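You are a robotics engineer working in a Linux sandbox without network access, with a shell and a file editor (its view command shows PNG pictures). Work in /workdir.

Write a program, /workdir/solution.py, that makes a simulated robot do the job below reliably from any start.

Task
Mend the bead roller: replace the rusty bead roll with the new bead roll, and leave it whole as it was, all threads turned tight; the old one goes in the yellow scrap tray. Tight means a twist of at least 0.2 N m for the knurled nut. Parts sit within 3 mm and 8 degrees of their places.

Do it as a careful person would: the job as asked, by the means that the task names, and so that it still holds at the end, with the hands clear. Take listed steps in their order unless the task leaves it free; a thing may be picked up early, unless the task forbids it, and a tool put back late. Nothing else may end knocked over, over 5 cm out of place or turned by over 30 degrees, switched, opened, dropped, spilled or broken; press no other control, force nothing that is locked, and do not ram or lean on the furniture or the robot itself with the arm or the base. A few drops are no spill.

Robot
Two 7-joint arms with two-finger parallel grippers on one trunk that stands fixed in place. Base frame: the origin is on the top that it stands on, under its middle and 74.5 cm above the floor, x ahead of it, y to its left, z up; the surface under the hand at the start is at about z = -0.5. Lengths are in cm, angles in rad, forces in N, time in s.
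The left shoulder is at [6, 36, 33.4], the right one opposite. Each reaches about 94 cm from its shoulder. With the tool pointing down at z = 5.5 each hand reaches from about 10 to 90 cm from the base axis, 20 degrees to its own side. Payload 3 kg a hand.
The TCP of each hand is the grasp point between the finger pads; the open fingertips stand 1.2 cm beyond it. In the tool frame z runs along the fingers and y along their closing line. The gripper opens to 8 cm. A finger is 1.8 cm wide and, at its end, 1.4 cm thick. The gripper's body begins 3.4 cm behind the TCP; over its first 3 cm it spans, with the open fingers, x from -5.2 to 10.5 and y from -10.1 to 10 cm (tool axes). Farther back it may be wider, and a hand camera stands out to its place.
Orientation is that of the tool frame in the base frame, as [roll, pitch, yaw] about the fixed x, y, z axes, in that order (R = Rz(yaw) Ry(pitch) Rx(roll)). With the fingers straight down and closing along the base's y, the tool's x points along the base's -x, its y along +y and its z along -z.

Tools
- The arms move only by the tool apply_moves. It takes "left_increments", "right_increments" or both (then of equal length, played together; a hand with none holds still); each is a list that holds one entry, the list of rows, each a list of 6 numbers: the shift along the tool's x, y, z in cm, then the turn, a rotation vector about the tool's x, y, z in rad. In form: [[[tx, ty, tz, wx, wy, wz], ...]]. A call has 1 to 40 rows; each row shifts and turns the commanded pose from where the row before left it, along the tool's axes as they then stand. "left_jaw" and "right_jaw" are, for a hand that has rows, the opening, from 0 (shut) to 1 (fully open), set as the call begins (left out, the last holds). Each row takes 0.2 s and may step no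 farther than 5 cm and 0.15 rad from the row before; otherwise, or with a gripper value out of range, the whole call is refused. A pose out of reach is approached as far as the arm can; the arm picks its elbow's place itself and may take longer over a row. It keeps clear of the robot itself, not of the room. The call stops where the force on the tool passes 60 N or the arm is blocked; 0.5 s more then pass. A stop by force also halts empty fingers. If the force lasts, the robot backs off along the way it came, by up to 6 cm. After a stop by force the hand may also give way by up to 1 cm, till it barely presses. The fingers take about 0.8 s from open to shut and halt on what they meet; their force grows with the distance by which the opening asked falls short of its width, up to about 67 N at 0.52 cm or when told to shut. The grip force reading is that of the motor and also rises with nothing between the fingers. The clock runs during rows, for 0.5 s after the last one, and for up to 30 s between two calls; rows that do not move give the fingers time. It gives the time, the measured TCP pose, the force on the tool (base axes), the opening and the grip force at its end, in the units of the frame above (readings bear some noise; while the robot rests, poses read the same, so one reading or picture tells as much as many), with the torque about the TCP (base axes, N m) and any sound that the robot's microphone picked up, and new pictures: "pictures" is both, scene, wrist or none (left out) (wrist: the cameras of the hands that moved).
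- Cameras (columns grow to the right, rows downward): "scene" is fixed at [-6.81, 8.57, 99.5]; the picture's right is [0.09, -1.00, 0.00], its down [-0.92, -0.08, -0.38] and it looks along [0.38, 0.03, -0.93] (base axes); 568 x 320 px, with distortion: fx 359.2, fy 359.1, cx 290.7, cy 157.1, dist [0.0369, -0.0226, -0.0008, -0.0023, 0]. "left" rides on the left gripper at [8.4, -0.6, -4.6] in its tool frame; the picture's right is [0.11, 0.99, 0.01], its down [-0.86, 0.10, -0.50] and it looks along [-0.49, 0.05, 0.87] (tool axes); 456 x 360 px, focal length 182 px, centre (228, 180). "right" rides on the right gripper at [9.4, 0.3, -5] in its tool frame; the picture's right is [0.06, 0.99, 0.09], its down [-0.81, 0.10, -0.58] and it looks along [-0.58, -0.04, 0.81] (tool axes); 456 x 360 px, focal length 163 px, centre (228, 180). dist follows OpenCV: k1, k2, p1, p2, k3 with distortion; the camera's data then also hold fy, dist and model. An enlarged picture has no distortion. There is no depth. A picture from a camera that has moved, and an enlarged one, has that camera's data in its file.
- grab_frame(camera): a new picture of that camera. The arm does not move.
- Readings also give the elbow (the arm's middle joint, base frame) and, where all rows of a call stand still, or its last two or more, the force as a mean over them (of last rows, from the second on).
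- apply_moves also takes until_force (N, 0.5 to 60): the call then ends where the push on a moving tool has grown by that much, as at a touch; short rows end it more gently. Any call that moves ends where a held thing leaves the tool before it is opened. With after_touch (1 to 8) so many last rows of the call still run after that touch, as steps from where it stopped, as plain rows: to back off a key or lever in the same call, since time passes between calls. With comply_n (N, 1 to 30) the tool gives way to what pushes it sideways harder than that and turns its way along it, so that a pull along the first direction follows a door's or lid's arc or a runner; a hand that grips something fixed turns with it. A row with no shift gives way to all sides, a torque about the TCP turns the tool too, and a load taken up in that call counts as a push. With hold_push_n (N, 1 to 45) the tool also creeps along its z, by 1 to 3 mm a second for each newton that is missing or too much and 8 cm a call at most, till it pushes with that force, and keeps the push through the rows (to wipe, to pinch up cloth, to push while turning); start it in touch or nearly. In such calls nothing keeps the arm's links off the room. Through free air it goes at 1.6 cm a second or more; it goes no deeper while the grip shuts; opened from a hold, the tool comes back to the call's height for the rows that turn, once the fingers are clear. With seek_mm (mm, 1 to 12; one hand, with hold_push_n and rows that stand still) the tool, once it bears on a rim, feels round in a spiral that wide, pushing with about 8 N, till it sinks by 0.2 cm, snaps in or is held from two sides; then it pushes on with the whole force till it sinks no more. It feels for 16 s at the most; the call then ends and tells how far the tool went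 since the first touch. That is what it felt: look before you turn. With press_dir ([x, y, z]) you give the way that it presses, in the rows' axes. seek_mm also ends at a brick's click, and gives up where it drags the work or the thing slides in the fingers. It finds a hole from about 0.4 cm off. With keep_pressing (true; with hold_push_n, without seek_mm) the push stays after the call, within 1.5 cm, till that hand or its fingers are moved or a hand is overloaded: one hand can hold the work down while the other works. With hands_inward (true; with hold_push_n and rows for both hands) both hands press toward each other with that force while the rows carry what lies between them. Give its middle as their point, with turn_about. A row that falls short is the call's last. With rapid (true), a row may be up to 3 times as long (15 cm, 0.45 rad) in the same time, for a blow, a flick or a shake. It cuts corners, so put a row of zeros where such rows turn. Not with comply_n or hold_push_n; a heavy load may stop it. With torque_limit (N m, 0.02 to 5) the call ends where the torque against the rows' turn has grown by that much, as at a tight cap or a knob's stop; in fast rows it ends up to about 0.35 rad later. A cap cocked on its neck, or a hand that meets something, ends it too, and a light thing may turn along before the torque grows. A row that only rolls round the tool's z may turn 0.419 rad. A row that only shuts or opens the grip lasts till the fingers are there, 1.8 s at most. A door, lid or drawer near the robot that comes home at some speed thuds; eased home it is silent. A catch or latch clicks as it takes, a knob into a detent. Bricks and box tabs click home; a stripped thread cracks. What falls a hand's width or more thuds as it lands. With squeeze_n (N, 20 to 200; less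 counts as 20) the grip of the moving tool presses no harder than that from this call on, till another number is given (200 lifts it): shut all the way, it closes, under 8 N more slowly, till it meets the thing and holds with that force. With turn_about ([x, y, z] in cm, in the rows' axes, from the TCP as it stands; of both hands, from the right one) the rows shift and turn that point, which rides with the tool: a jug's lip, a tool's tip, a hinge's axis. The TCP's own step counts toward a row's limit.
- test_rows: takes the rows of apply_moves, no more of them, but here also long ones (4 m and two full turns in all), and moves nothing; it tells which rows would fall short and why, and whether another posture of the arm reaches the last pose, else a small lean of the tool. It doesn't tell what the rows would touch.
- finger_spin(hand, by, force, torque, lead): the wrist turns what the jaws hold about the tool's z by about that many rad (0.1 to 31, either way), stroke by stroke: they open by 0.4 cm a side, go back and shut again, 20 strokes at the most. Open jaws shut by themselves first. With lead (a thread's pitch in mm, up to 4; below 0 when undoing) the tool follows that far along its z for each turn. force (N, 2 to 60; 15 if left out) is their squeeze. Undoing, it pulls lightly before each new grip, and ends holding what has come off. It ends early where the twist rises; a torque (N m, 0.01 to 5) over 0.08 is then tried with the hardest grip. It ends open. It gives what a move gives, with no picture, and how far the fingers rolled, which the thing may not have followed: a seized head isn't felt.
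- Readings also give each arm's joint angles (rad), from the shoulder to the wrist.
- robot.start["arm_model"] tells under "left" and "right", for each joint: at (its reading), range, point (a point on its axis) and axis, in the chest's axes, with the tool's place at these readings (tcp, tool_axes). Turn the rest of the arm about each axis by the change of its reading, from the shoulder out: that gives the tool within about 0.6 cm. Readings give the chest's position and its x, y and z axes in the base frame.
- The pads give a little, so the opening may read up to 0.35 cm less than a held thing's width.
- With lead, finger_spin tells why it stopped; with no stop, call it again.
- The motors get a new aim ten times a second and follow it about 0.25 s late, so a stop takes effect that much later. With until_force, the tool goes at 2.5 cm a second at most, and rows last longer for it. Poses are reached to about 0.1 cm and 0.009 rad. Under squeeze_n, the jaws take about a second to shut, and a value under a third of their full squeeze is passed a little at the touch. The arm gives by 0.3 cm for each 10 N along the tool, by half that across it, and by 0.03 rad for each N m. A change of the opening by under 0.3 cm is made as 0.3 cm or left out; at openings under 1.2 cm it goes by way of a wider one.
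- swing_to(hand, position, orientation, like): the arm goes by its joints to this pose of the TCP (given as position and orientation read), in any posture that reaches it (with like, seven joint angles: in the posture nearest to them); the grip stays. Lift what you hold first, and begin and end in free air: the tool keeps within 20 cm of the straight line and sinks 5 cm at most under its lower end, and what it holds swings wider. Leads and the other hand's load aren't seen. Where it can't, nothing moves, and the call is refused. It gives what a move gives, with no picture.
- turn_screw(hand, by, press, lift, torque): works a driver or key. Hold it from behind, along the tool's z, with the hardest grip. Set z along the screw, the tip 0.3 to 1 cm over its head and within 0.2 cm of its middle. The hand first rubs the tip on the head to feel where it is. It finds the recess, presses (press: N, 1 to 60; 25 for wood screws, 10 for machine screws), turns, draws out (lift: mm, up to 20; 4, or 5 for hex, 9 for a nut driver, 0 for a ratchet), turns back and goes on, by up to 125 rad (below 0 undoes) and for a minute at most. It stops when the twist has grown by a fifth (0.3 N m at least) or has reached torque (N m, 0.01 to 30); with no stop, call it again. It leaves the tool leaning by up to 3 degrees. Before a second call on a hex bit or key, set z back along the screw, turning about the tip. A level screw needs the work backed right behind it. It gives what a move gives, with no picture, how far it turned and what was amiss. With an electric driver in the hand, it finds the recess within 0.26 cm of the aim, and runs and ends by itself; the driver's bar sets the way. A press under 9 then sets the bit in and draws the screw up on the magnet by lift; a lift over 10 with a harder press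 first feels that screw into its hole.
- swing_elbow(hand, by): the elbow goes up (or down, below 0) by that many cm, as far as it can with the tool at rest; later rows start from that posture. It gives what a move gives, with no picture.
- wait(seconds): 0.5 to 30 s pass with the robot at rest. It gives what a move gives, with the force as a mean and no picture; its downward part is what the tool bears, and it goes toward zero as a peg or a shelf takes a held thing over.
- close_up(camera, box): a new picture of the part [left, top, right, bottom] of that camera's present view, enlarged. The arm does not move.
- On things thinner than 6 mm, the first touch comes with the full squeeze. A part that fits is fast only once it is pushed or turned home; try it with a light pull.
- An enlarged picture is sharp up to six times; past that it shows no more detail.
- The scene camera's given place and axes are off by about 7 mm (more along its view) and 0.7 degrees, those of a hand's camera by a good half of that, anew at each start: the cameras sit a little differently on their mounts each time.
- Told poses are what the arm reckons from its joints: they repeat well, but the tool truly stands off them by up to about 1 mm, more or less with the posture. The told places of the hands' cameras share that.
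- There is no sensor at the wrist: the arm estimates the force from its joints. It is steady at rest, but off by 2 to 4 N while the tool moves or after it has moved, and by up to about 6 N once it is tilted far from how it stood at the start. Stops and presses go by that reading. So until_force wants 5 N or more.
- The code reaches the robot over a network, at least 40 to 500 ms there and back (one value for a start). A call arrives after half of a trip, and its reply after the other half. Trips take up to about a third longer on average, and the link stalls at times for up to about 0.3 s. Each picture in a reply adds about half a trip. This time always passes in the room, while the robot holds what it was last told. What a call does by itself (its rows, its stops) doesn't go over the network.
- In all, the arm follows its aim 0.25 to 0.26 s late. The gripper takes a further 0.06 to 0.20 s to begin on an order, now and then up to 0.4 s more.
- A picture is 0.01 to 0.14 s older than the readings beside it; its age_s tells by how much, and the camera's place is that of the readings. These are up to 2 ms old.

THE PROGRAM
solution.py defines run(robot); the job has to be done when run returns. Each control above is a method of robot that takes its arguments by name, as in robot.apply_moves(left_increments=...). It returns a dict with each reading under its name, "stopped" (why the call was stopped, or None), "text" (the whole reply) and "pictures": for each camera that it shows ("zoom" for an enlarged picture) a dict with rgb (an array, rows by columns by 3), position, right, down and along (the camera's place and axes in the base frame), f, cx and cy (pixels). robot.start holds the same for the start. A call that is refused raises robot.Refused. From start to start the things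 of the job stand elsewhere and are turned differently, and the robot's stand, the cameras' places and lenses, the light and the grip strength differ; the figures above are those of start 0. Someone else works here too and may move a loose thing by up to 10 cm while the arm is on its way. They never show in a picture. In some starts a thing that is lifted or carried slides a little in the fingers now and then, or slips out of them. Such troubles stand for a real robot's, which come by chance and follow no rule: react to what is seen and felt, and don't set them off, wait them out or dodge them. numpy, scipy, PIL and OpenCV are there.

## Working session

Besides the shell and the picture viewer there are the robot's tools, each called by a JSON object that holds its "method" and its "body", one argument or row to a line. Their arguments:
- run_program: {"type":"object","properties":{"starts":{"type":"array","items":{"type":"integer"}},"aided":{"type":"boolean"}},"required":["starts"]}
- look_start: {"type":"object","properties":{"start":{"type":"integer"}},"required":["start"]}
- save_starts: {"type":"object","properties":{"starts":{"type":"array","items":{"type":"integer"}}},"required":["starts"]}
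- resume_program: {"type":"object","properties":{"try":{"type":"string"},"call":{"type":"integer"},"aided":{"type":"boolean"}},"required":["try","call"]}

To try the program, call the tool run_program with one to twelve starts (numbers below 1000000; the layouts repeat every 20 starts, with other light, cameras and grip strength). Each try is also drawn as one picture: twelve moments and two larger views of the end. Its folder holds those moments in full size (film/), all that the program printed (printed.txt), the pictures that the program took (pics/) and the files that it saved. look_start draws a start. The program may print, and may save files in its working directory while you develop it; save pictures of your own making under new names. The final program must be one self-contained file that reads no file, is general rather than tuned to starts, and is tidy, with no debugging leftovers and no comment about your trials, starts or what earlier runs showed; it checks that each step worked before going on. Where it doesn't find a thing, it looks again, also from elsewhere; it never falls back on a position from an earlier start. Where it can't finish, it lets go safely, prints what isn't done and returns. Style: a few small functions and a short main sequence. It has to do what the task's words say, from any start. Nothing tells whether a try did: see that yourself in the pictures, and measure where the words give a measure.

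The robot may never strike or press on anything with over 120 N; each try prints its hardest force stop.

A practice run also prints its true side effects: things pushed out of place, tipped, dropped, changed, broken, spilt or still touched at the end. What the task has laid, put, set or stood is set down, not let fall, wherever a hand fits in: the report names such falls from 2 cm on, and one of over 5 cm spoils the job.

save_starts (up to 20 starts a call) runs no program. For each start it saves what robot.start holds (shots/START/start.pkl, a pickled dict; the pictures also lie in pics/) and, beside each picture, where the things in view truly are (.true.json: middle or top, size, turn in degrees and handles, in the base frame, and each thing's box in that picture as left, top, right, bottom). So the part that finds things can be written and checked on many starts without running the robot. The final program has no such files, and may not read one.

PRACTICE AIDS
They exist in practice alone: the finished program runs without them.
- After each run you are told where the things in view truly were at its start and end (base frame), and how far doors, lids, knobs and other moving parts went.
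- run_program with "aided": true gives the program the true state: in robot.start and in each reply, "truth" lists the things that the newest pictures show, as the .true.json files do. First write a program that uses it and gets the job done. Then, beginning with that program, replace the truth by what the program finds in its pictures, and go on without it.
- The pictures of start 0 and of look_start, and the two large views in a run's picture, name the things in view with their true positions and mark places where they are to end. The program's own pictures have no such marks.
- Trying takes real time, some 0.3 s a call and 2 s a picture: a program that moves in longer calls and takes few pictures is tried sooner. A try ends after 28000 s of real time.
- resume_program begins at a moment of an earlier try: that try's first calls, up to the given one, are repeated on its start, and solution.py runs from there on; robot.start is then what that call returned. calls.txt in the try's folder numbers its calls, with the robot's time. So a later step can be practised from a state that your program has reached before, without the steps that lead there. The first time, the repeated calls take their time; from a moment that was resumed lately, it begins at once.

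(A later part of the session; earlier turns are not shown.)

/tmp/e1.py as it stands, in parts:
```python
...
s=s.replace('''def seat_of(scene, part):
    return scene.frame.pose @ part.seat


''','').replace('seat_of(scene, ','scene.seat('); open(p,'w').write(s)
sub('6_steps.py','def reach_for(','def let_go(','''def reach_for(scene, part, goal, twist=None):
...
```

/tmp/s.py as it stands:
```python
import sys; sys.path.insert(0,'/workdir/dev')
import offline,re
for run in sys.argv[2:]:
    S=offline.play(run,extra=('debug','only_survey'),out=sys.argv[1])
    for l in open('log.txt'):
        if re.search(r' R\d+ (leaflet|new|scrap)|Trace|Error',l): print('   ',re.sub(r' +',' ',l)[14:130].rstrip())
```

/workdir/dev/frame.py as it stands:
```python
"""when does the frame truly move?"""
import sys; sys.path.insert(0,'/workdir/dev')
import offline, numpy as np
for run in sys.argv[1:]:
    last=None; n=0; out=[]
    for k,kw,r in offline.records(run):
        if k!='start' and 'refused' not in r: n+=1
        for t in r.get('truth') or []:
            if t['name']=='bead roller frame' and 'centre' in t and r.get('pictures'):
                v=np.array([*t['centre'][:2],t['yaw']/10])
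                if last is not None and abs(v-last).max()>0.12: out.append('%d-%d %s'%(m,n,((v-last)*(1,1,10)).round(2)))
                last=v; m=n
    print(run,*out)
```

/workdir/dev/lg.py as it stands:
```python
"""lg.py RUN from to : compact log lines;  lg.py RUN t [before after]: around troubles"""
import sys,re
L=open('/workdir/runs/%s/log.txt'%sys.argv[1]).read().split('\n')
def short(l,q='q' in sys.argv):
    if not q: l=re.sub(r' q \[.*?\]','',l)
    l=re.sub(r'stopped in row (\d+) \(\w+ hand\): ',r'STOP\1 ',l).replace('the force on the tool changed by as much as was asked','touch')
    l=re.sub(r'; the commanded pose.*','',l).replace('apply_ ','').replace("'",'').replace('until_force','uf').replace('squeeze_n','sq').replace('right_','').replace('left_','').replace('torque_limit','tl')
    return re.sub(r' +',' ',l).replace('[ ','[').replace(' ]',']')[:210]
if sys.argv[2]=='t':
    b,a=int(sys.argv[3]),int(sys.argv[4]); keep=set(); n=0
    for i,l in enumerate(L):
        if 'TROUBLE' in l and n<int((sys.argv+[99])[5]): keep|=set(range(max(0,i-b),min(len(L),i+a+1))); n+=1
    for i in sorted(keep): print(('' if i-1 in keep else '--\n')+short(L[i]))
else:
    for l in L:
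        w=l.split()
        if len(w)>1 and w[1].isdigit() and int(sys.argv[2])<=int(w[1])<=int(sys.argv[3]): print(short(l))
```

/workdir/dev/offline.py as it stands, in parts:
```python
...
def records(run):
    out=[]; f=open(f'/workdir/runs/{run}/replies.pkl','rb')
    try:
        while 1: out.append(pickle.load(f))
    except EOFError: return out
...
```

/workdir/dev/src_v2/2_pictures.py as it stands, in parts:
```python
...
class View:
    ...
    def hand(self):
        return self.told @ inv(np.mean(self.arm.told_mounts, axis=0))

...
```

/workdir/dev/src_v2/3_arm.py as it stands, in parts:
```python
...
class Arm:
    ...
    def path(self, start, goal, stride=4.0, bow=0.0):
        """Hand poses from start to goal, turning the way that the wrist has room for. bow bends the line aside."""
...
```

{"method": "run_program", "body": {
  "starts": [5,6,10,31,2,16],
  "aided": true
}}

```text
start 5: the program ran to its end; ended at 802 s after 499 calls; force stops 0; side effects: none; picture: runs/032_start5/film.png
truly, at the start (base frame, cm): bead roller frame middle [23.1, 11.1, 4.9], turned -70.0 degrees; new bead roll middle [32.5, 39.7, 2.6], turned -172.0 degrees; bridge bar middle [23.1, 11.1, 9.0], turned -70.0 degrees; bearing keeper middle [24.8, 6.7, 7.4], turned -70.0 degrees; knurled nut middle [20.5, 18.1, 10.2], turned 173.0 degrees; knurled nut middle [25.7, 4.1, 10.1], turned 88.0 degrees; rusty bead roll middle [23.1, 11.1, 5.6], turned -70.0 degrees; yellow scrap tray top [33.5, -14.1, 0.1], turned -93.0 degrees; roll rest middle [34.4, 39.9, 1.4], turned -66.0 degrees; bead roller leaflet middle [61.7, 14.3, 13.0], turned -94.0 degrees; scrap tray middle [33.5, -14.1, 1.3], turned -93.0 degrees
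truly, at the end (base frame, cm): bead roller frame middle [23.0, 10.9, 4.9], turned -70.0 degrees; new bead roll middle [23.1, 10.9, 5.6], turned -70.0 degrees; bridge bar middle [23.1, 10.9, 8.9], turned 110.0 degrees; bearing keeper middle [21.5, 15.3, 7.4], turned -70.0 degrees; knurled nut middle [20.5, 18.0, 10.0], turned 115.0 degrees; knurled nut middle [25.6, 3.8, 10.0], turned 76.0 degrees; rusty bead roll middle [33.3, -13.4, 1.8], turned -105.0 degrees; yellow scrap tray top [33.5, -14.1, 0.1], turned -93.0 degrees; roll rest middle [34.4, 39.8, 1.4], turned -66.0 degrees; orange t-shirt middle [26.5, 84.5, 3.8], its own corners (two of the hem, then the upper outer ends) [[15.5, 84.7, 0.5], [28.2, 85.7, -0.1], [16.7, 74.3, 0.8], [18.9, 91.5, -0.2]], the middle of its top edge [38.3, 82.3, 0.3], 13% lying open
Trying again: the bridge bar slipped out of the fingers.
The bead roller is mended.
clock 802 calls 499 pics 204 real 1064 cpu 66

start 6: the program ran to its end; ended at 1046 s after 673 calls; force stops 0; side effects: none; picture: runs/032_start6/film.png
truly, at the start (base frame, cm): bead roller frame middle [35.9, 1.4, 4.8], turned -98.0 degrees; new bead roll middle [35.0, 27.8, 2.4], turned 17.0 degrees; bridge bar middle [35.9, 1.4, 9.0], turned -98.0 degrees; bearing keeper middle [36.5, 6.2, 7.4], turned -98.0 degrees; bearing keeper middle [35.3, -3.4, 7.4], turned -98.0 degrees; knurled nut middle [36.9, 9.1, 10.0], turned -98.0 degrees; knurled nut middle [34.9, -6.2, 10.0], turned -98.0 degrees; rusty bead roll middle [35.9, 1.4, 5.6], turned -98.0 degrees; yellow scrap tray top [32.0, -24.5, -0.1], turned -106.0 degrees; bead roller leaflet middle [57.6, 1.4, 12.7], turned -95.0 degrees; scrap tray middle [32.0, -24.5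, 1.0], turned -106.0 degrees; roll rest middle [35.5, 26.8, 1.2], turned -118.0 degrees
truly, at the end (base frame, cm): bead roller frame middle [35.9, 1.4, 4.8], turned -97.0 degrees; new bead roll middle [36.0, 1.5, 5.5], turned 83.0 degrees; bridge bar middle [36.0, 1.5, 9.0], turned -97.0 degrees; bearing keeper middle [36.5, 6.3, 7.4], turned -97.0 degrees; bearing keeper middle [35.4, -3.3, 7.4], turned -97.0 degrees; knurled nut middle [36.9, 9.1, 10.0], turned 124.0 degrees; knurled nut middle [35.0, -6.2, 10.0], turned 120.0 degrees; rusty bead roll middle [33.6, -25.3, 1.7], turned -125.0 degrees; yellow scrap tray top [32.0, -24.5, -0.1], turned -106.0 degrees; orange t-shirt middle [29.3, 71.3, 3.6], its own corners (two of the hem, then the upper outer ends) [[18.4, 72.4, 0.2], [31.1, 72.3, -0.4], [18.6, 61.9, 0.6], [22.2, 78.8, -0.4]], the middle of its top edge [40.8, 68.1, 0.0], 13% lying open; shop rag middle [64.3, 76.6, 16.6], its own corners [[60.1, 83.7, 15.7], [67.2, 84.0, 15.8], [76.3, 73.9, 18.3], [59.0, 65.0, 15.9]], 53% lying open
Trying again: the keeper was not where it had been.
Trying again: the bridge bar has not gone home.
Trying again: the bridge bar has not gone home.
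The bead roller is mended.
clock 1046 calls 673 pics 278 real 1425 cpu 141

start 10: the program ran to its end; ended at 840 s after 547 calls; force stops 0; side effects: none; picture: runs/032_start10/film.png
truly, at the start (base frame, cm): bead roller frame middle [33.5, 10.3, 5.0], turned -133.0 degrees; new bead roll middle [39.7, 44.8, 2.7], turned 154.0 degrees; bridge bar middle [33.5, 10.3, 9.0], turned -133.0 degrees; bearing keeper middle [36.7, 13.6, 7.5], turned -133.0 degrees; bearing keeper middle [30.3, 6.9, 7.5], turned -133.0 degrees; knurled nut middle [38.6, 15.6, 10.1], turned -133.0 degrees; knurled nut middle [28.4, 4.9, 10.1], turned -133.0 degrees; rusty bead roll middle [33.5, 10.3, 5.8], turned -133.0 degrees; yellow scrap tray top [24.6, -18.5, 0.3], turned -99.0 degrees; bead roller leaflet middle [58.8, 16.8, 13.2], turned -90.0 degrees; roll rest middle [38.0, 46.1, 1.6], turned -76.0 degrees
truly, at the end (base frame, cm): bead roller frame middle [33.5, 10.2, 5.0], turned -134.0 degrees; new bead roll middle [33.5, 10.2, 5.8], turned 46.0 degrees; bridge bar middle [33.5, 10.3, 9.0], turned -134.0 degrees; bearing keeper middle [36.7, 13.6, 7.5], turned -134.0 degrees; bearing keeper middle [30.3, 6.9, 7.5], turned -134.0 degrees; knurled nut middle [38.6, 15.5, 10.1], turned -8.0 degrees; knurled nut middle [28.4, 4.9, 10.1], turned 0.0 degrees; rusty bead roll middle [24.7, -18.6, 2.0], turned -165.0 degrees; yellow scrap tray top [24.6, -18.5, 0.3], turned -99.0 degrees; roll rest middle [38.0, 46.1, 1.6], turned -76.0 degrees
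Trying again: the knurled nut has not caught its thread.
The bead roller is mended.
clock 840 calls 547 pics 215 real 1166 cpu 54

start 31: the program ran to its end; ended at 796 s after 511 calls; force stops 0; side effects: none; picture: runs/032_start31/film.png
truly, at the start (base frame, cm): bead roller frame middle [19.0, 18.1, 4.9], turned -96.0 degrees; new bead roll middle [27.3, 42.0, 2.5], turned -164.0 degrees; bridge bar middle [19.0, 18.1, 9.0], turned -96.0 degrees; bearing keeper middle [19.5, 22.9, 7.4], turned -96.0 degrees; bearing keeper middle [18.5, 13.4, 7.4], turned -96.0 degrees; knurled nut middle [19.8, 25.7, 10.0], turned -96.0 degrees; knurled nut middle [18.2, 10.5, 10.2], turned -82.0 degrees; rusty bead roll middle [19.0, 18.1, 5.6], turned -96.0 degrees; yellow scrap tray top [27.2, -17.2, 0.0], turned -97.0 degrees; bead roller leaflet middle [58.0, 9.8, 12.9], turned -93.0 degrees; roll rest middle [29.0, 41.6, 1.3], turned -129.0 degrees; shop rag middle [56.0, 89.0, 16.7], its own corners [[51.1, 95.7, 15.8], [58.1, 96.7, 15.9], [68.1, 87.4, 18.5], [51.7, 76.9, 16.1]], 53% lying open
truly, at the end (base frame, cm): bead roller frame middle [19.0, 18.0, 4.9], turned -96.0 degrees; new bead roll middle [19.0, 18.0, 5.6], turned 84.0 degrees; bridge bar middle [19.0, 18.0, 9.0], turned -96.0 degrees; bearing keeper middle [19.5, 22.8, 7.4], turned -96.0 degrees; bearing keeper middle [18.5, 13.3, 7.4], turned -96.0 degrees; knurled nut middle [19.8, 25.6, 10.0], turned 4.0 degrees; knurled nut middle [18.2, 10.4, 10.0], turned 162.0 degrees; rusty bead roll middle [27.4, -17.4, 1.8], turned -105.0 degrees; yellow scrap tray top [27.9, -17.3, 0.0], turned -98.0 degrees; roll rest middle [29.0, 41.6, 1.3], turned -129.0 degrees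; shop rag middle [56.0, 89.0, 16.7], its own corners [[51.1, 95.7, 15.8], [58.1, 96.7, 15.9], [68.1, 87.4, 18.5], [51.7, 76.9, 16.1]], 53% lying open; orange t-shirt middle [21.5, 80.4, 3.7], its own corners (two of the hem, then the upper outer ends) [[10.5, 80.6, 0.4], [23.2, 81.6, -0.3], [11.8, 70.2, 0.7], [13.8, 87.3, -0.3]], the middle of its top edge [33.3, 78.3, 0.1], 13% lying open
Trying again: the knurled nut was not where it had been.
The bead roller is mended.
clock 796 calls 511 pics 201 real 1069 cpu 47

start 2: the program ran to its end; ended at 835 s after 547 calls; force stops 1, the hardest at 65 N; side effects: none; picture: runs/032_start2/film.png
truly, at the start (base frame, cm): bead roller frame middle [21.3, 1.1, 5.2], turned -82.0 degrees; new bead roll middle [23.5, 33.4, 2.8], turned -167.0 degrees; bridge bar middle [21.3, 1.1, 9.3], turned -82.0 degrees; knurled nut middle [20.2, 8.6, 10.5], turned 79.0 degrees; knurled nut middle [22.4, -6.5, 10.4], turned 39.0 degrees; rusty bead roll middle [21.3, 1.1, 6.0], turned -82.0 degrees; yellow scrap tray top [28.1, -27.1, 0.3], turned -112.0 degrees; bead roller leaflet middle [51.5, 12.4, 13.2], turned -85.0 degrees; scrap tray middle [28.1, -27.1, 1.4], turned -112.0 degrees
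truly, at the end (base frame, cm): bead roller frame middle [21.2, 1.0, 5.2], turned -82.0 degrees; new bead roll middle [21.3, 1.0, 5.9], turned 98.0 degrees; bridge bar middle [21.3, 1.1, 9.3], turned -82.0 degrees; bearing keeper middle [20.6, 5.7, 7.7], turned -81.0 degrees; bearing keeper middle [21.9, -3.7, 7.7], turned -83.0 degrees; knurled nut middle [20.2, 8.6, 10.4], turned -162.0 degrees; knurled nut middle [22.3, -6.6, 10.4], turned -148.0 degrees; rusty bead roll middle [28.5, -26.9, 2.1], turned -103.0 degrees; yellow scrap tray top [28.1, -27.1, 0.3], turned -112.0 degrees; shop rag middle [42.6, 83.1, 17.0], its own corners [[37.1, 89.2, 16.2], [43.9, 90.9, 16.3], [54.8, 82.7, 18.8], [39.5, 70.7, 16.4]], 53% lying open; roll rest middle [22.7, 34.3, 1.7], turned -81.0 degrees; orange t-shirt middle [9.1, 71.2, 4.1], its own corners (two of the hem, then the upper outer ends) [[-1.8, 70.3, 0.7], [10.7, 72.6, 0.1], [0.4, 60.1, 1.0], [0.8, 77.3, 0.1]], the middle of its top edge [21.1, 70.3, 0.5], 13% lying open; scrap tray middle [28.1, -27.1, 1.4], turned -112.0 degrees
Trying again: the keeper has not gone home.
Trying again: the keeper has not gone home.
The bead roller is mended.
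clock 835 calls 547 pics 215 real 1090 cpu 48

start 16: the program ran to its end; ended at 120 s after 42 calls; force stops 0; side effects: none; picture: runs/032_start16/film.png
truly, at the start (base frame, cm): bead roller frame middle [21.6, 15.5, 4.5], turned -5.0 degrees; new bead roll middle [25.3, 33.3, 2.1], turned -179.0 degrees; bridge bar middle [21.6, 15.5, 8.6], turned -5.0 degrees; bearing keeper middle [16.8, 15.8, 7.0], turned -5.0 degrees; bearing keeper middle [26.3, 15.1, 7.0], turned -5.0 degrees; knurled nut middle [14.0, 16.1, 9.9], turned 72.0 degrees; knurled nut middle [29.1, 14.8, 9.8], turned -145.0 degrees; rusty bead roll middle [21.6, 15.5, 5.2], turned -5.0 degrees; yellow scrap tray top [23.0, -18.1, -0.4], turned -82.0 degrees; bead roller leaflet middle [50.7, 3.2, 12.5], turned -98.0 degrees; shop rag middle [54.8, 85.1, 16.3], its own corners [[50.4, 92.1, 15.5], [57.4, 92.6, 15.6], [66.8, 82.8, 18.1], [49.8, 73.4, 15.7]], 53% lying open; roll rest middle [26.1, 35.3, 1.0], turned -90.0 degrees
truly, at the end (base frame, cm): bead roller frame middle [21.6, 15.5, 4.5], turned -5.0 degrees; new bead roll middle [25.3, 33.3, 2.1], turned -179.0 degrees; bridge bar middle [21.6, 15.5, 8.6], turned -5.0 degrees; bearing keeper middle [16.8, 15.8, 7.0], turned -5.0 degrees; bearing keeper middle [26.3, 15.1, 7.0], turned -5.0 degrees; knurled nut middle [14.0, 16.1, 9.9], turned 72.0 degrees; knurled nut middle [29.1, 14.8, 9.8], turned -145.0 degrees; rusty bead roll middle [21.6, 15.5, 5.2], turned -5.0 degrees; yellow scrap tray top [23.0, -18.1, -0.4], turned -82.0 degrees; shop rag middle [54.8, 85.1, 16.3], its own corners [[50.4, 92.1, 15.5], [57.4, 92.6, 15.6], [66.8, 82.8, 18.1], [49.8, 73.4, 15.7]], 53% lying open;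 roll rest middle [26.1, 35.3, 1.0], turned -90.0 degrees; orange t-shirt middle [19.9, 78.8, 3.4], its own corners (two of the hem, then the upper outer ends) [[8.9, 79.6, 0.0], [21.7, 79.9, -0.6], [9.5, 69.1, 0.3], [12.6, 86.1, -0.6]], the middle of its top edge [31.5, 75.9, -0.2], 13% lying open
Trying again: the right arm does not reach that far.
Trying again: the right arm does not reach that far.
Trying again: the right arm does not reach that far.
Trying again: the right arm does not reach that far.
Trying again: the right arm does not reach that far.
Trying again: the right arm does not reach that far.
Trying again: the right arm does not reach that far.
Giving up: the right arm does not reach that far. Not done: unscrew (knurled nut), lay aside (knurled nut), unscrew (knurled nut), lay aside (knurled nut), lay aside (bridge bar), lay aside (keeper), lay aside (keeper), scrap (rusty roll), fit (new roll), fit (keeper), fit (keeper), fit (bridge bar), screw on (knurled nut), screw on (knurled nut), put back (bridge bar).
clock 120 calls 42 pics 16 real 145 cpu 50
```

```bash
cd /workdir && python3 dev/lg.py 032_start16 25 32 q | cut -c1-250; python3 - <<'E'
import sys; sys.path.insert(0,'/workdir/dev')
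import offline
R=offline.records('032_start16')
for i in (27,28,29): print(i,[l for l in R[i][2]['text'].split('\n') if 'reach' in l or 'meet' in l or 'short' in l])
E
python3 dev/lg.py 031_start36 25 30 q | cut -c1-200 | grep -v ' m0'; echo; python3 dev/lg.py 032_start2 t 14 1 | cut -c1-200
```

```text
 33.0 25 m005 bead roller OK - sc [0.73 0.75] d [-0.01 -0.06 -0.09] [0.0, 0.0, -0.0] ERR [-0.03 0.01 -0.07] yaw 0 tilt 0/0 0.5s
 33.0 25 = size_up 0.945
 33.0 25 R006 new roll OK 4 4 ERR [-0.06 0.18 0.] yaw -0 tilt 11/0 0.6s [0.7 0.92] [0.34 0.99] [0.29 0.96]
 33.0 25 > slide_roller bridge bar
 33.0 25 > unscrew knurled nut
 33.0 25 grip 24.4 right [14.04 16.14 10.49] in part [0. 0. 1.55] lean 0.00 twist -1.76 strain 1.52 clear 0.35 0.0s
 33.0 25 > reach_for knurled nut right
 57.2 26 . r 33 {jaw: 0.49} [14.02 16.16 38.17] F [-0.2 -0.5 1.9] Mz -0.04 w 3.98 q [0.52 -0.14 0.86 2.05 0.12 1.19 0.89] right hand out of reach, approached as far as the arm can: row 28 (row 28: the arm would
 60.3 27 . r 6 {uf: 9} [16.38 10.59 38.15] F [-1.2 -0.1 1.3] Mz 0.0 w 3.98 q [0.54 -0.34 0.73 2.21 0.24 1.2 0.72] 
 60.3 27 !! TROUBLE the right arm does not reach that far
 60.3 27 > unscrew knurled nut
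 60.3 27 grip 24.4 right [14.04 16.14 10.49] in part [0. 0. 1.55] lean 0.00 twist -1.76 strain 1.52 clear 0.35 0.0s
 60.3 27 > reach_for knurled nut right
 64.7 28 . r 6 {jaw: 0.49} [15.56 12.55 31.87] F [0.6 -0.9 1.5] Mz 0.12 w 3.98 q [0.52 -0.21 0.82 2.27 0.18 1.03 0.8] right hand out of reach, approached as far as the arm can: row 2 (row 2: the arm would meet 
 67.8 29 . r 6 {uf: 9} [17.93 7.03 32.48] F [-0.4 -1.4 0.5] Mz -0.02 w 3.98 q [0.56 -0.39 0.7 2.4 0.28 1.06 0.64] 
 67.8 29 !! TROUBLE the right arm does not reach that far
 67.8 29 > unscrew knurled nut
 67.8 29 grip 24.4 right [14.04 16.14 10.49] in part [0. 0. 1.55] lean 0.00 twist -1.76 strain 1.52 clear 0.35 0.0s
 67.8 29 > reach_for knurled nut right
 72.2 30 . r 5 {jaw: 0.49} [15.71 12.11 25.48] F [-1.1 -0.8 0.6] Mz 0.06 w 3.98 q [0.5 -0.1 0.87 2.36 0.11 0.85 0.84] right hand out of reach, approached as far as the arm can: row 3 (row 3: the arm would meet 
 75.3 31 . r 6 {uf: 9} [17.99 6.77 26.57] F [-0.6 0.4 0.4] Mz -0.01 w 3.98 q [0.54 -0.3 0.75 2.5 0.27 0.89 0.65] 
 75.3 31 !! TROUBLE the right arm does not reach that far
 75.3 31 > unscrew knurled nut
 75.3 31 grip 24.4 right [14.04 16.14 10.49] in part [0. 0. 1.55] lean 0.00 twist -1.76 strain 1.52 clear 0.35 0.0s
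 75.3 31 > reach_for knurled nut right
 79.5 32 . r 5 {jaw: 0.49} [15.72 12.42 22.65] F [-0.6 -0.3 0.1] Mz 0.0 w 3.98 q [0.48 -0.02 0.89 2.38 0.02 0.77 0.91] right hand out of reach, approached as far as the arm can: row 3 (row 3: the arm would meet
27 []
28 ['right hand out of reach, approached as far as the arm can: row 2 (row 2: the arm would meet the other arm; short by 1.1 cm and 0.0 rad)']
29 []
 37.9 25 = size_up 0.944
 37.9 25 R006 new roll OK 4 4 ERR [-0.02 0.07 -0.01] yaw -0 tilt 11/1 0.6s [0.62 0.95] [0.52 0.85] [0.38 0.97]
 37.9 25 > slide_roller bridge bar
 37.9 25 > screw_on knurled nut
 37.9 25 grip 2.0 right [29.09 14.85 10.47] in part [0. 0. 1.55] lean 0.00 twist 1.65 strain 0.00 clear 0.35 0.0s
 37.9 25 > reach_for knurled nut right
 46.9 26 . r 3 {jaw: 0.49} [29.13 14.85 17.38] F [-0.5 1.3 -1.3] Mz 0.09 w 3.93 q [0.53 0.31 0.62 2.18 -0.27 0.72 -2.25] 
 50.0 29 . r 4 {uf: 9} [29.14 14.84 13.75] F [1. -0.4 1.] Mz 0.28 w 3.93 q [0.56 0.39 0.58 2.18 -0.35 0.66 -2.2] 

--
 431.5 234 > guide_in right keeper
 433.8 235 . r 8 [21.98 -3.68 13.51] F [0.7 0.8 -1.4] Mz 0.07 w 2.63 
 433.8 236 m062 bead roller OK - sc [0.91 0.65] d [0.02 0.01 -0.01] [0.0, 0.0, -0.005] ERR [0.05 0.02 -0.05] yaw -0 tilt 0/0 0.1s
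 433.8 237 m063 keeper OK right sc [0.88 1.] d [0.03 0.01 0.01] [0.0, 0.004, -0.0] ERR [-0.02 -0.12 0.03] yaw 0 tilt 1/0 0.1s
 435.9 238 . r 5 {uf: 9} [22.02 -3.62 11.34] F [0.6 -0.5 -1.] Mz 0.17 w 2.63 
 435.9 239 m064 bead roller OK - sc [0.86 0.61] d [-0.02 -0. -0.02] [0.0, 0.0, -0.0] ERR [0.03 0.02 -0.07] yaw -0 tilt 0/0 0.1s
 435.9 240 m065 keeper OK right sc [0.89 1.] d [0.05 -0. -0.03] [0.002, 0.001, 0.001] ERR [-0. -0.19 0.09] yaw -0 tilt 1/0 0.1s
 437.4 241 . r 2 {uf: 9} [22.01 -3.59 10.55] F [0.9 -0.2 -0.9] Mz 0.09 w 2.63 
 437.4 242 m066 bead roller OK - sc [0.86 0.64] d [0.01 -0.01 -0.] [0.0, 0.0, 0.001] ERR [0.04 0.01 -0.07] yaw -0 tilt 0/0 0.1s
 437.4 242 > lower right
 439.4 243 . r 13 {uf: 6} [22. -3.66 9.54] F [0.5 -0.4 -0.5] Mz 0.12 w 2.63 STOP6 touch
 439.4 243 = lower 0.503
 439.4 243 = guide_in 0.0
 440.8 244 . r 4 [21.99 -3.6 11.58] F [0.7 0.4 -1.6] Mz -0.2 w 2.63 
 440.8 244 !! TROUBLE the keeper has not gone home
 440.8 244 > put_on_mat right
--
 459.3 261 > guide_in right keeper
 461.8 262 . r 9 [22.06 -3.72 13.61] F [1.3 -0.8 -0.2] Mz 0.09 w 2.6 
 461.8 263 m071 bead roller OK - sc [0.89 0.66] d [0.02 0.01 0.] [0.0, 0.0, -0.0] ERR [0.06 0.02 -0.07] yaw -0 tilt 0/0 0.1s
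 461.8 264 m072 keeper OK right sc [0.93 1.] d [0.12 0.02 -0.05] [-0.001, -0.002, -0.001] ERR [0.02 -0.12 0.02] yaw -0 tilt 1/0 0.1s
 463.8 265 . r 5 {uf: 9} [21.96 -3.46 11.33] F [1.4 -0.2 0.1] Mz 0.17 w 2.6 
 463.8 266 m073 bead roller OK - sc [0.86 0.62] d [0.01 0. 0.] [0.0, 0.0, -0.003] ERR [0.08 0.03 -0.07] yaw -0 tilt 0/0 0.1s
 463.8 267 m074 keeper OK right sc [0.89 1.] d [0.02 -0. -0.02] [0.001, 0.002, 0.0] ERR [0.08 -0.22 0.1] yaw -0 tilt 1/0 0.1s
 465.3 268 . r 2 {uf: 9} [22.05 -3.59 10.49] F [0.3 0.8 0.4] Mz 0.1 w 2.6 
 465.3 269 m075 bead roller OK - sc [0.85 0.61] d [-0.04 -0.01 -0.01] [0.0, 0.0, 0.002] ERR [0.04 0.01 -0.08] yaw -0 tilt 0/0 0.1s
 465.3 269 > lower right
 467.2 270 . r 13 {uf: 6} [22.01 -3.54 9.6] F [0.8 -2.6 3.6] Mz 0.02 w 2.6 STOP5 touch
 467.2 270 = lower 0.573
 467.2 270 = guide_in 0.0
 468.6 271 . r 4 [22.02 -3.46 11.63] F [0. -0.1 -1.1] Mz -0.35 w 2.6 
 468.6 271 !! TROUBLE the keeper has not gone home
 468.6 271 > put_on_mat right
```

```bash
cd /workdir && python3 dev/lg.py 032_start6 t 12 0 | cut -c1-190 | tail -28; python3 dev/lg.py 032_start10 t 16 0 | cut -c1-190; python3 dev/frame.py 032_start{5,6,10,31,2}
```

```text
--
 691.6 410 m107 bead roller OK - sc [0.94 1.] d [0.03 -0.04 -0.] [0.0, 0.0, 0.001] ERR [-0. 0.11 0.] yaw -0 tilt 0/0 0.1s
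 691.6 410 m108 bridge bar OK right sc [0.85 1.] d [0.08 -0. -0.07] [0.0, -0.005, -0.001] ERR [-0.02 0.01 0.06] yaw -0 tilt 0/0 0.0s
 693.6 411 . r 5 {uf: 9} [35.9 1.5 12.78] F [1.3 0. -1.4] Mz 0.15 w 2.89 
 693.6 412 m109 bead roller OK - sc [0.97 1.] d [-0.02 0.01 -0.02] [0.0, 0.0, -0.001] ERR [-0.02 0.12 -0.01] yaw -0 tilt 0/0 0.1s
 693.6 412 m110 bridge bar OK right sc [0.87 1.] d [0.01 -0. 0.02] [0.0, 0.003, -0.001] ERR [-0.02 -0.04 0.06] yaw -0 tilt 1/0 0.0s
 694.9 413 . r 2 {uf: 9} [35.88 1.58 11.96] F [0.7 0.3 -1.1] Mz 0.01 w 2.89 
 694.9 414 m111 bead roller OK - sc [0.96 1.] d [-0.01 0. -0.01] [0.0, 0.0, 0.0] ERR [-0.03 0.12 -0.03] yaw -0 tilt 0/0 0.1s
 694.9 414 > lower right
 696.6 415 . r 15 {uf: 6} [35.88 1.53 11.43] F [0.4 0.7 -3.2] Mz -0.09 w 2.89 STOP4 touch
 696.6 415 = lower 1.532
 696.6 415 = guide_in 0.0
 698.6 416 . r 6 [35.95 1.57 14.05] F [0.1 0.1 -4.2] Mz -0.14 w 2.89 
 698.6 416 !! TROUBLE the bridge bar has not gone home
--
 739.1 444 m120 bead roller OK - sc [0.82 1.] d [0.02 -0.02 -0.] [0.0, 0.0, 0.001] ERR [-0.01 0.11 -0.03] yaw -0 tilt 0/0 0.1s
 739.1 444 m121 bridge bar OK right sc [0.85 1.] d [0.07 -0. -0.09] [0.0, -0.005, 0.0] ERR [-0.02 0.05 0.11] yaw -0 tilt 0/0 0.0s
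 741.1 445 . r 5 {uf: 9} [35.95 1.55 12.64] F [0.2 1. -2.4] Mz 0.05 w 2.89 
 741.1 446 m122 bead roller OK - sc [0.97 1.] d [0.01 0.02 -0.] [0.0, 0.0, -0.001] ERR [-0. 0.13 -0.03] yaw -0 tilt 0/0 0.1s
 741.1 446 m123 bridge bar OK right sc [0.82 1.] d [0.05 0. 0.03] [-0.0, 0.006, -0.001] ERR [-0.03 0. 0.06] yaw -0 tilt 0/0 0.0s
 742.4 447 . r 2 {uf: 9} [35.83 1.51 11.85] F [0.9 1.1 -0.2] Mz 0.08 w 2.89 
 742.4 448 m124 bead roller OK - sc [0.94 1.] d [-0.01 -0.02 -0.01] [0.0, 0.0, -0.001] ERR [-0.01 0.11 -0.04] yaw -0 tilt 0/0 0.1s
 742.4 448 > lower right
 744.3 449 . r 15 {uf: 6} [35.95 1.62 11.49] F [0.4 0.3 -1.9] Mz -0.03 w 2.89 STOP4 touch
 744.3 449 = lower 1.645
 744.3 449 = guide_in 0.0
 746.1 450 . r 6 [35.87 1.62 13.99] F [1. 0.7 -2.9] Mz -0.14 w 2.89 
 746.1 450 !! TROUBLE the bridge bar has not gone home
--
 638.8 383 m101 bead roller OK - sc [0.95 0.86] d [0.08 0.02 -0.] [0.0, 0.0, -0.002] ERR [0.05 -0.11 -0.] yaw 0 tilt 0/0 0.1s
 638.8 384 m102 knurled nut OK right sc [0.81 1.] d [-0.02 0. 0.08] [0.001, -0.007, 0.0] ERR [0.08 0.04 0.03] yaw 40 tilt 0/0 0.1s
 641.2 385 . r 5 {uf: 9} [39.68 14.52 12.98] F [1.2 0. 0.1] Mz 0.02 w 2.6 
 641.2 386 m103 bead roller OK - sc [0.94 0.81] d [-0. 0.03 -0.01] [0.0, 0.0, -0.002] ERR [0.04 -0.08 -0.01] yaw 0 tilt 0/0 0.1s
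 641.2 387 m104 knurled nut OK right sc [0.78 1.] d [-0.05 -0. 0.03] [0.0, -0.004, 0.0] ERR [0.06 0.04 0.02] yaw 40 tilt 0/0 0.0s
 643.1 388 . r 2 {uf: 9} [39.67 14.53 12.29] F [1.2 -0.2 0.] Mz 0.04 w 2.6 
 643.1 389 m105 bead roller OK - sc [0.92 0.79] d [0. -0.01 -0.01] [0.0, 0.0, 0.0] ERR [0.04 -0.09 -0.01] yaw 0 tilt 0/0 0.1s
 643.1 389 > lower right
 645.5 390 . r 9 {uf: 6} [39.7 14.61 11.85] F [0.9 0.5 1.1] Mz -0.01 w 2.67 STOP7 touch
 645.5 390 = lower 0.106
 645.5 390 = guide_in 1.0
 648.0 391 . r 9 [39.5 14.46 11.83] F [1.1 -1. -1.] Mz 0.24 w 2.6 
 648.0 391 > holds_fast right
 649.1 392 . r 1 [39.5 14.43 12.03] F [1.7 -1.1 -0.3] Mz 0.15 w 2.6 
 649.1 392 = holds_fast 0.0
 650.1 393 . r 1 [39.45 14.38 14.06] F [1.4 -0.1 -1.6] Mz 0.06 w 2.6 
 650.1 393 !! TROUBLE the knurled nut has not caught its thread
032_start5 494-497 [-0.2 -0.3  0. ]
032_start6
032_start10 35-62 [-0.2  0.   0. ] 289-307 [0.2 0.3 0. ] 366-368 [ 0.6 -0.5 -7. ] 368-371 [-0.3 -0.4  0. ] 389-395 [0.2 0.  0. ] 429-445 [0.2 0.2 0. ] 531-533 [-0.4  0.6 -5. ] 533-536 [-0.3 -0.3  0. ] 541-546 [-0.2  0.  10. ]
032_start31 30-35 [ 7.5 -4.7 -1. ] 295-313 [0.2 0.3 1. ] 354-356 [ 0.4  0.  -2. ] 356-359 [-0.2 -0.3 -1. ] 412-430 [0.1 0.3 0. ] 495-497 [-0.9  0.2 -8. ] 497-500 [-0.2 -0.3  0. ] 505-510 [-6.9  4.5 11. ]
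032_start2
```

```bash
cd /workdir && cat > dev/ins.py <<'E'
"""ins.py RUN...: per insertion, (part error - frame error) in tool axes, the in-hand correction, and where the touch came"""
import sys,re; sys.path.insert(0,'/workdir/dev')
import offline, numpy as np
from scipy.spatial.transform import Rotation
num=lambda s: np.array(s.split(),float); A={}
for run in sys.argv[1:]:
    R=[r for r in offline.records(run) if 'refused' not in r[2]]; L=open('/workdir/runs/%s/log.txt'%run).read().split('\n'); on=False; out=[]
    for l in L:
        m=re.search(r'> guide_in (\w+) (.*)',l)
        if m: on=True; hand,name=m[1],m[2]; d=0; pe=None
        if not on: continue
        m=re.search(r'(\d+) +m\d+ (.*?) OK .* d \[(.*?)\].*ERR \[(.*?)\]',l)
        if m:
            if m[2]==name: d=d+num(m[3]); pe=num(m[4]); call=int(m[1])
            else: fe=num(m[4])
        if 'TROUBLE' in l: on=False
        if '= lower' in l and pe is not None:
            T=Rotation.from_euler('xyz',R[call][2][hand+'_orientation']).as_matrix(); on=False
            A.setdefault(name,[]).append([*(pe@T),*(fe@T),*d]); e=(pe-fe)@T
            out.append('%s%s p%+.0f f%+.0f y%+.0f d%+.0f,%+.0f>%.1f'%(name[:2],hand[0],100*(pe@T)[0],100*(fe@T)[0],100*e[1],100*d[0],100*d[2],float(l.split()[-1])))
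    print(run[:3],run[9:],' | '.join(out))
np.set_printoptions(precision=2,suppress=True,linewidth=200)
for k,v in A.items(): print(k,len(v),'med',np.median(v,0),'sd',np.std(v,0))
E
python3 dev/ins.py 024_start{4,7,8,9} 032_start{5,6,10,31,2}; grep -n "passed\|over 60\|60 N" runs/032_start2/log.txt | cut -c1-250; python3 dev/lg.py 032_start10 370 384 | cut -c1-170
```

```text
29:  54.2  32   . apply_ r 22 {'squeeze_n': 200, 'right_jaw': 0.0} [22.38 -6.52 11.3 ] F [-1.4 -0.3  1.4] Mz 0.14 w 2.66 q [ 0.3  -0.15  0.86  2.91  0.35  0.35  0.68] stopped in row 8 (right hand): the force on the tool passed its limit at 65 N (the 
 621.3 370 . r 3 {jaw: 0.48} [28.44 4.82 15.11] F [-0.3 -0.3 -0.6] Mz 0.04 w 3.84 
 621.3 371 m097 bead roller OK - sc [0.88 0.79] d [-0.16 -0.42 0.] [0.0, 0.0, -0.002] ERR [-0.04 -0.13 -0.] yaw 0 tilt 0/0 0.1s
 621.3 372 m098 knurled nut OK bead sc [0.85 1.] d [0. 0.01 -0.11] [-0.0, -0.0, -0.004] ERR [-0.07 -0.07 -0.08] yaw 46 tilt 0/0 0.0s
 621.3 372 grip 0.0 right [39.01 -2.97 1.6] in part [0. 0. 1.55] lean 0.00 twist -0.26 strain 0.00 clear 0.41 0.0s
 621.3 372 > screw_on knurled nut
 621.3 372 > start_thread knurled nut
 621.3 372 grip 0.0 right [39.01 -2.97 1.6] in part [0. 0. 1.55] lean 0.00 twist -0.26 strain 0.00 clear 0.41 0.0s
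 621.3 372 > reach_for knurled nut right
 624.2 373 . r 7 {jaw: 0.48} [39.02 -3.06 8.65] F [1.4 -0.7 -0.5] Mz 0.11 w 3.84 
 624.2 375 m099 knurled nut OK - sc [0.78 1.] d [-0.19 -0.11 -0.] [0.0, -0.0, 0.004] ERR [-0.08 -0.08 0.1] yaw 39 tilt 0/0 0.1s
 627.3 376 . r 4 {uf: 9} [38.74 -3.06 4.55] F [1.1 0.4 1.1] Mz 0.16 w 3.84 
 627.3 378 m100 knurled nut OK - sc [0.82 1.] d [-0.01 -0.08 0.] [0.0, 0.013, 0.015] ERR [-0.09 -0.15 0.1] yaw 40 tilt 0/1 0.1s
 630.4 379 . r 8 {uf: 9} [38.8 -3.2 1.64] F [2.4 0.9 0.2] Mz 0.16 w 3.84 
 631.9 380 . r 1 {sq: 30, jaw: 0.0} [38.8 -3.2 1.64] F [2.5 0.8 0.3] Mz 0.16 w 2.6 
 631.9 380 > lift right knurled nut
 633.2 381 . r 3 {uf: 15} [38.85 -3.19 2.84] F [1. 0.4 -1.5] Mz -0.05 w 2.6 
 633.2 381 > guide_in right knurled nut
 638.8 382 . r 20 [39.44 14.5 15.16] F [1.5 -0.9 0.] Mz 0.13 w 2.6 
 638.8 383 m101 bead roller OK - sc [0.95 0.86] d [0.08 0.02 -0.] [0.0, 0.0, -0.002] ERR [0.05 -0.11 -0.] yaw 0 tilt 0/0 0.1s
 638.8 384 m102 knurled nut OK right sc [0.81 1.] d [-0.02 0. 0.08] [0.001, -0.007, 0.0] ERR [0.08 0.04 0.03] yaw 40 tilt 0/0 0.1sTraceback (most recent call last):
  File "/workdir/dev/ins.py", line 18, in <module>
    T=Rotation.from_euler('xyz',R[call][2][hand+'_orientation']).as_matrix(); on=False
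                                ~~~~~~~~~~^^^^^^^^^^^^^^^^^^^^^
KeyError: 'left_orientation'
```

```bash
cd /workdir && wc -l dev/src/*.py && ls runs | tail -30
```

```text
  300 dev/src/1_shapes.py
  205 dev/src/2_pictures.py
  116 dev/src/3_arm.py
  209 dev/src/4_scene.py
  147 dev/src/5_moves.py
  428 dev/src/6_steps.py
 1405 total
026_start30
027_start26
027_start4
027_start8
028_start26
028_start8
029_start13
029_start26
029_start30
029_start8
030_start26
030_start31
030_start32
030_start33
030_start34
030_start35
030_start4
030_start8
031_start26
031_start31
031_start35
031_start36
032_start10
032_start16
032_start2
032_start31
032_start5
032_start6
off
off2
```

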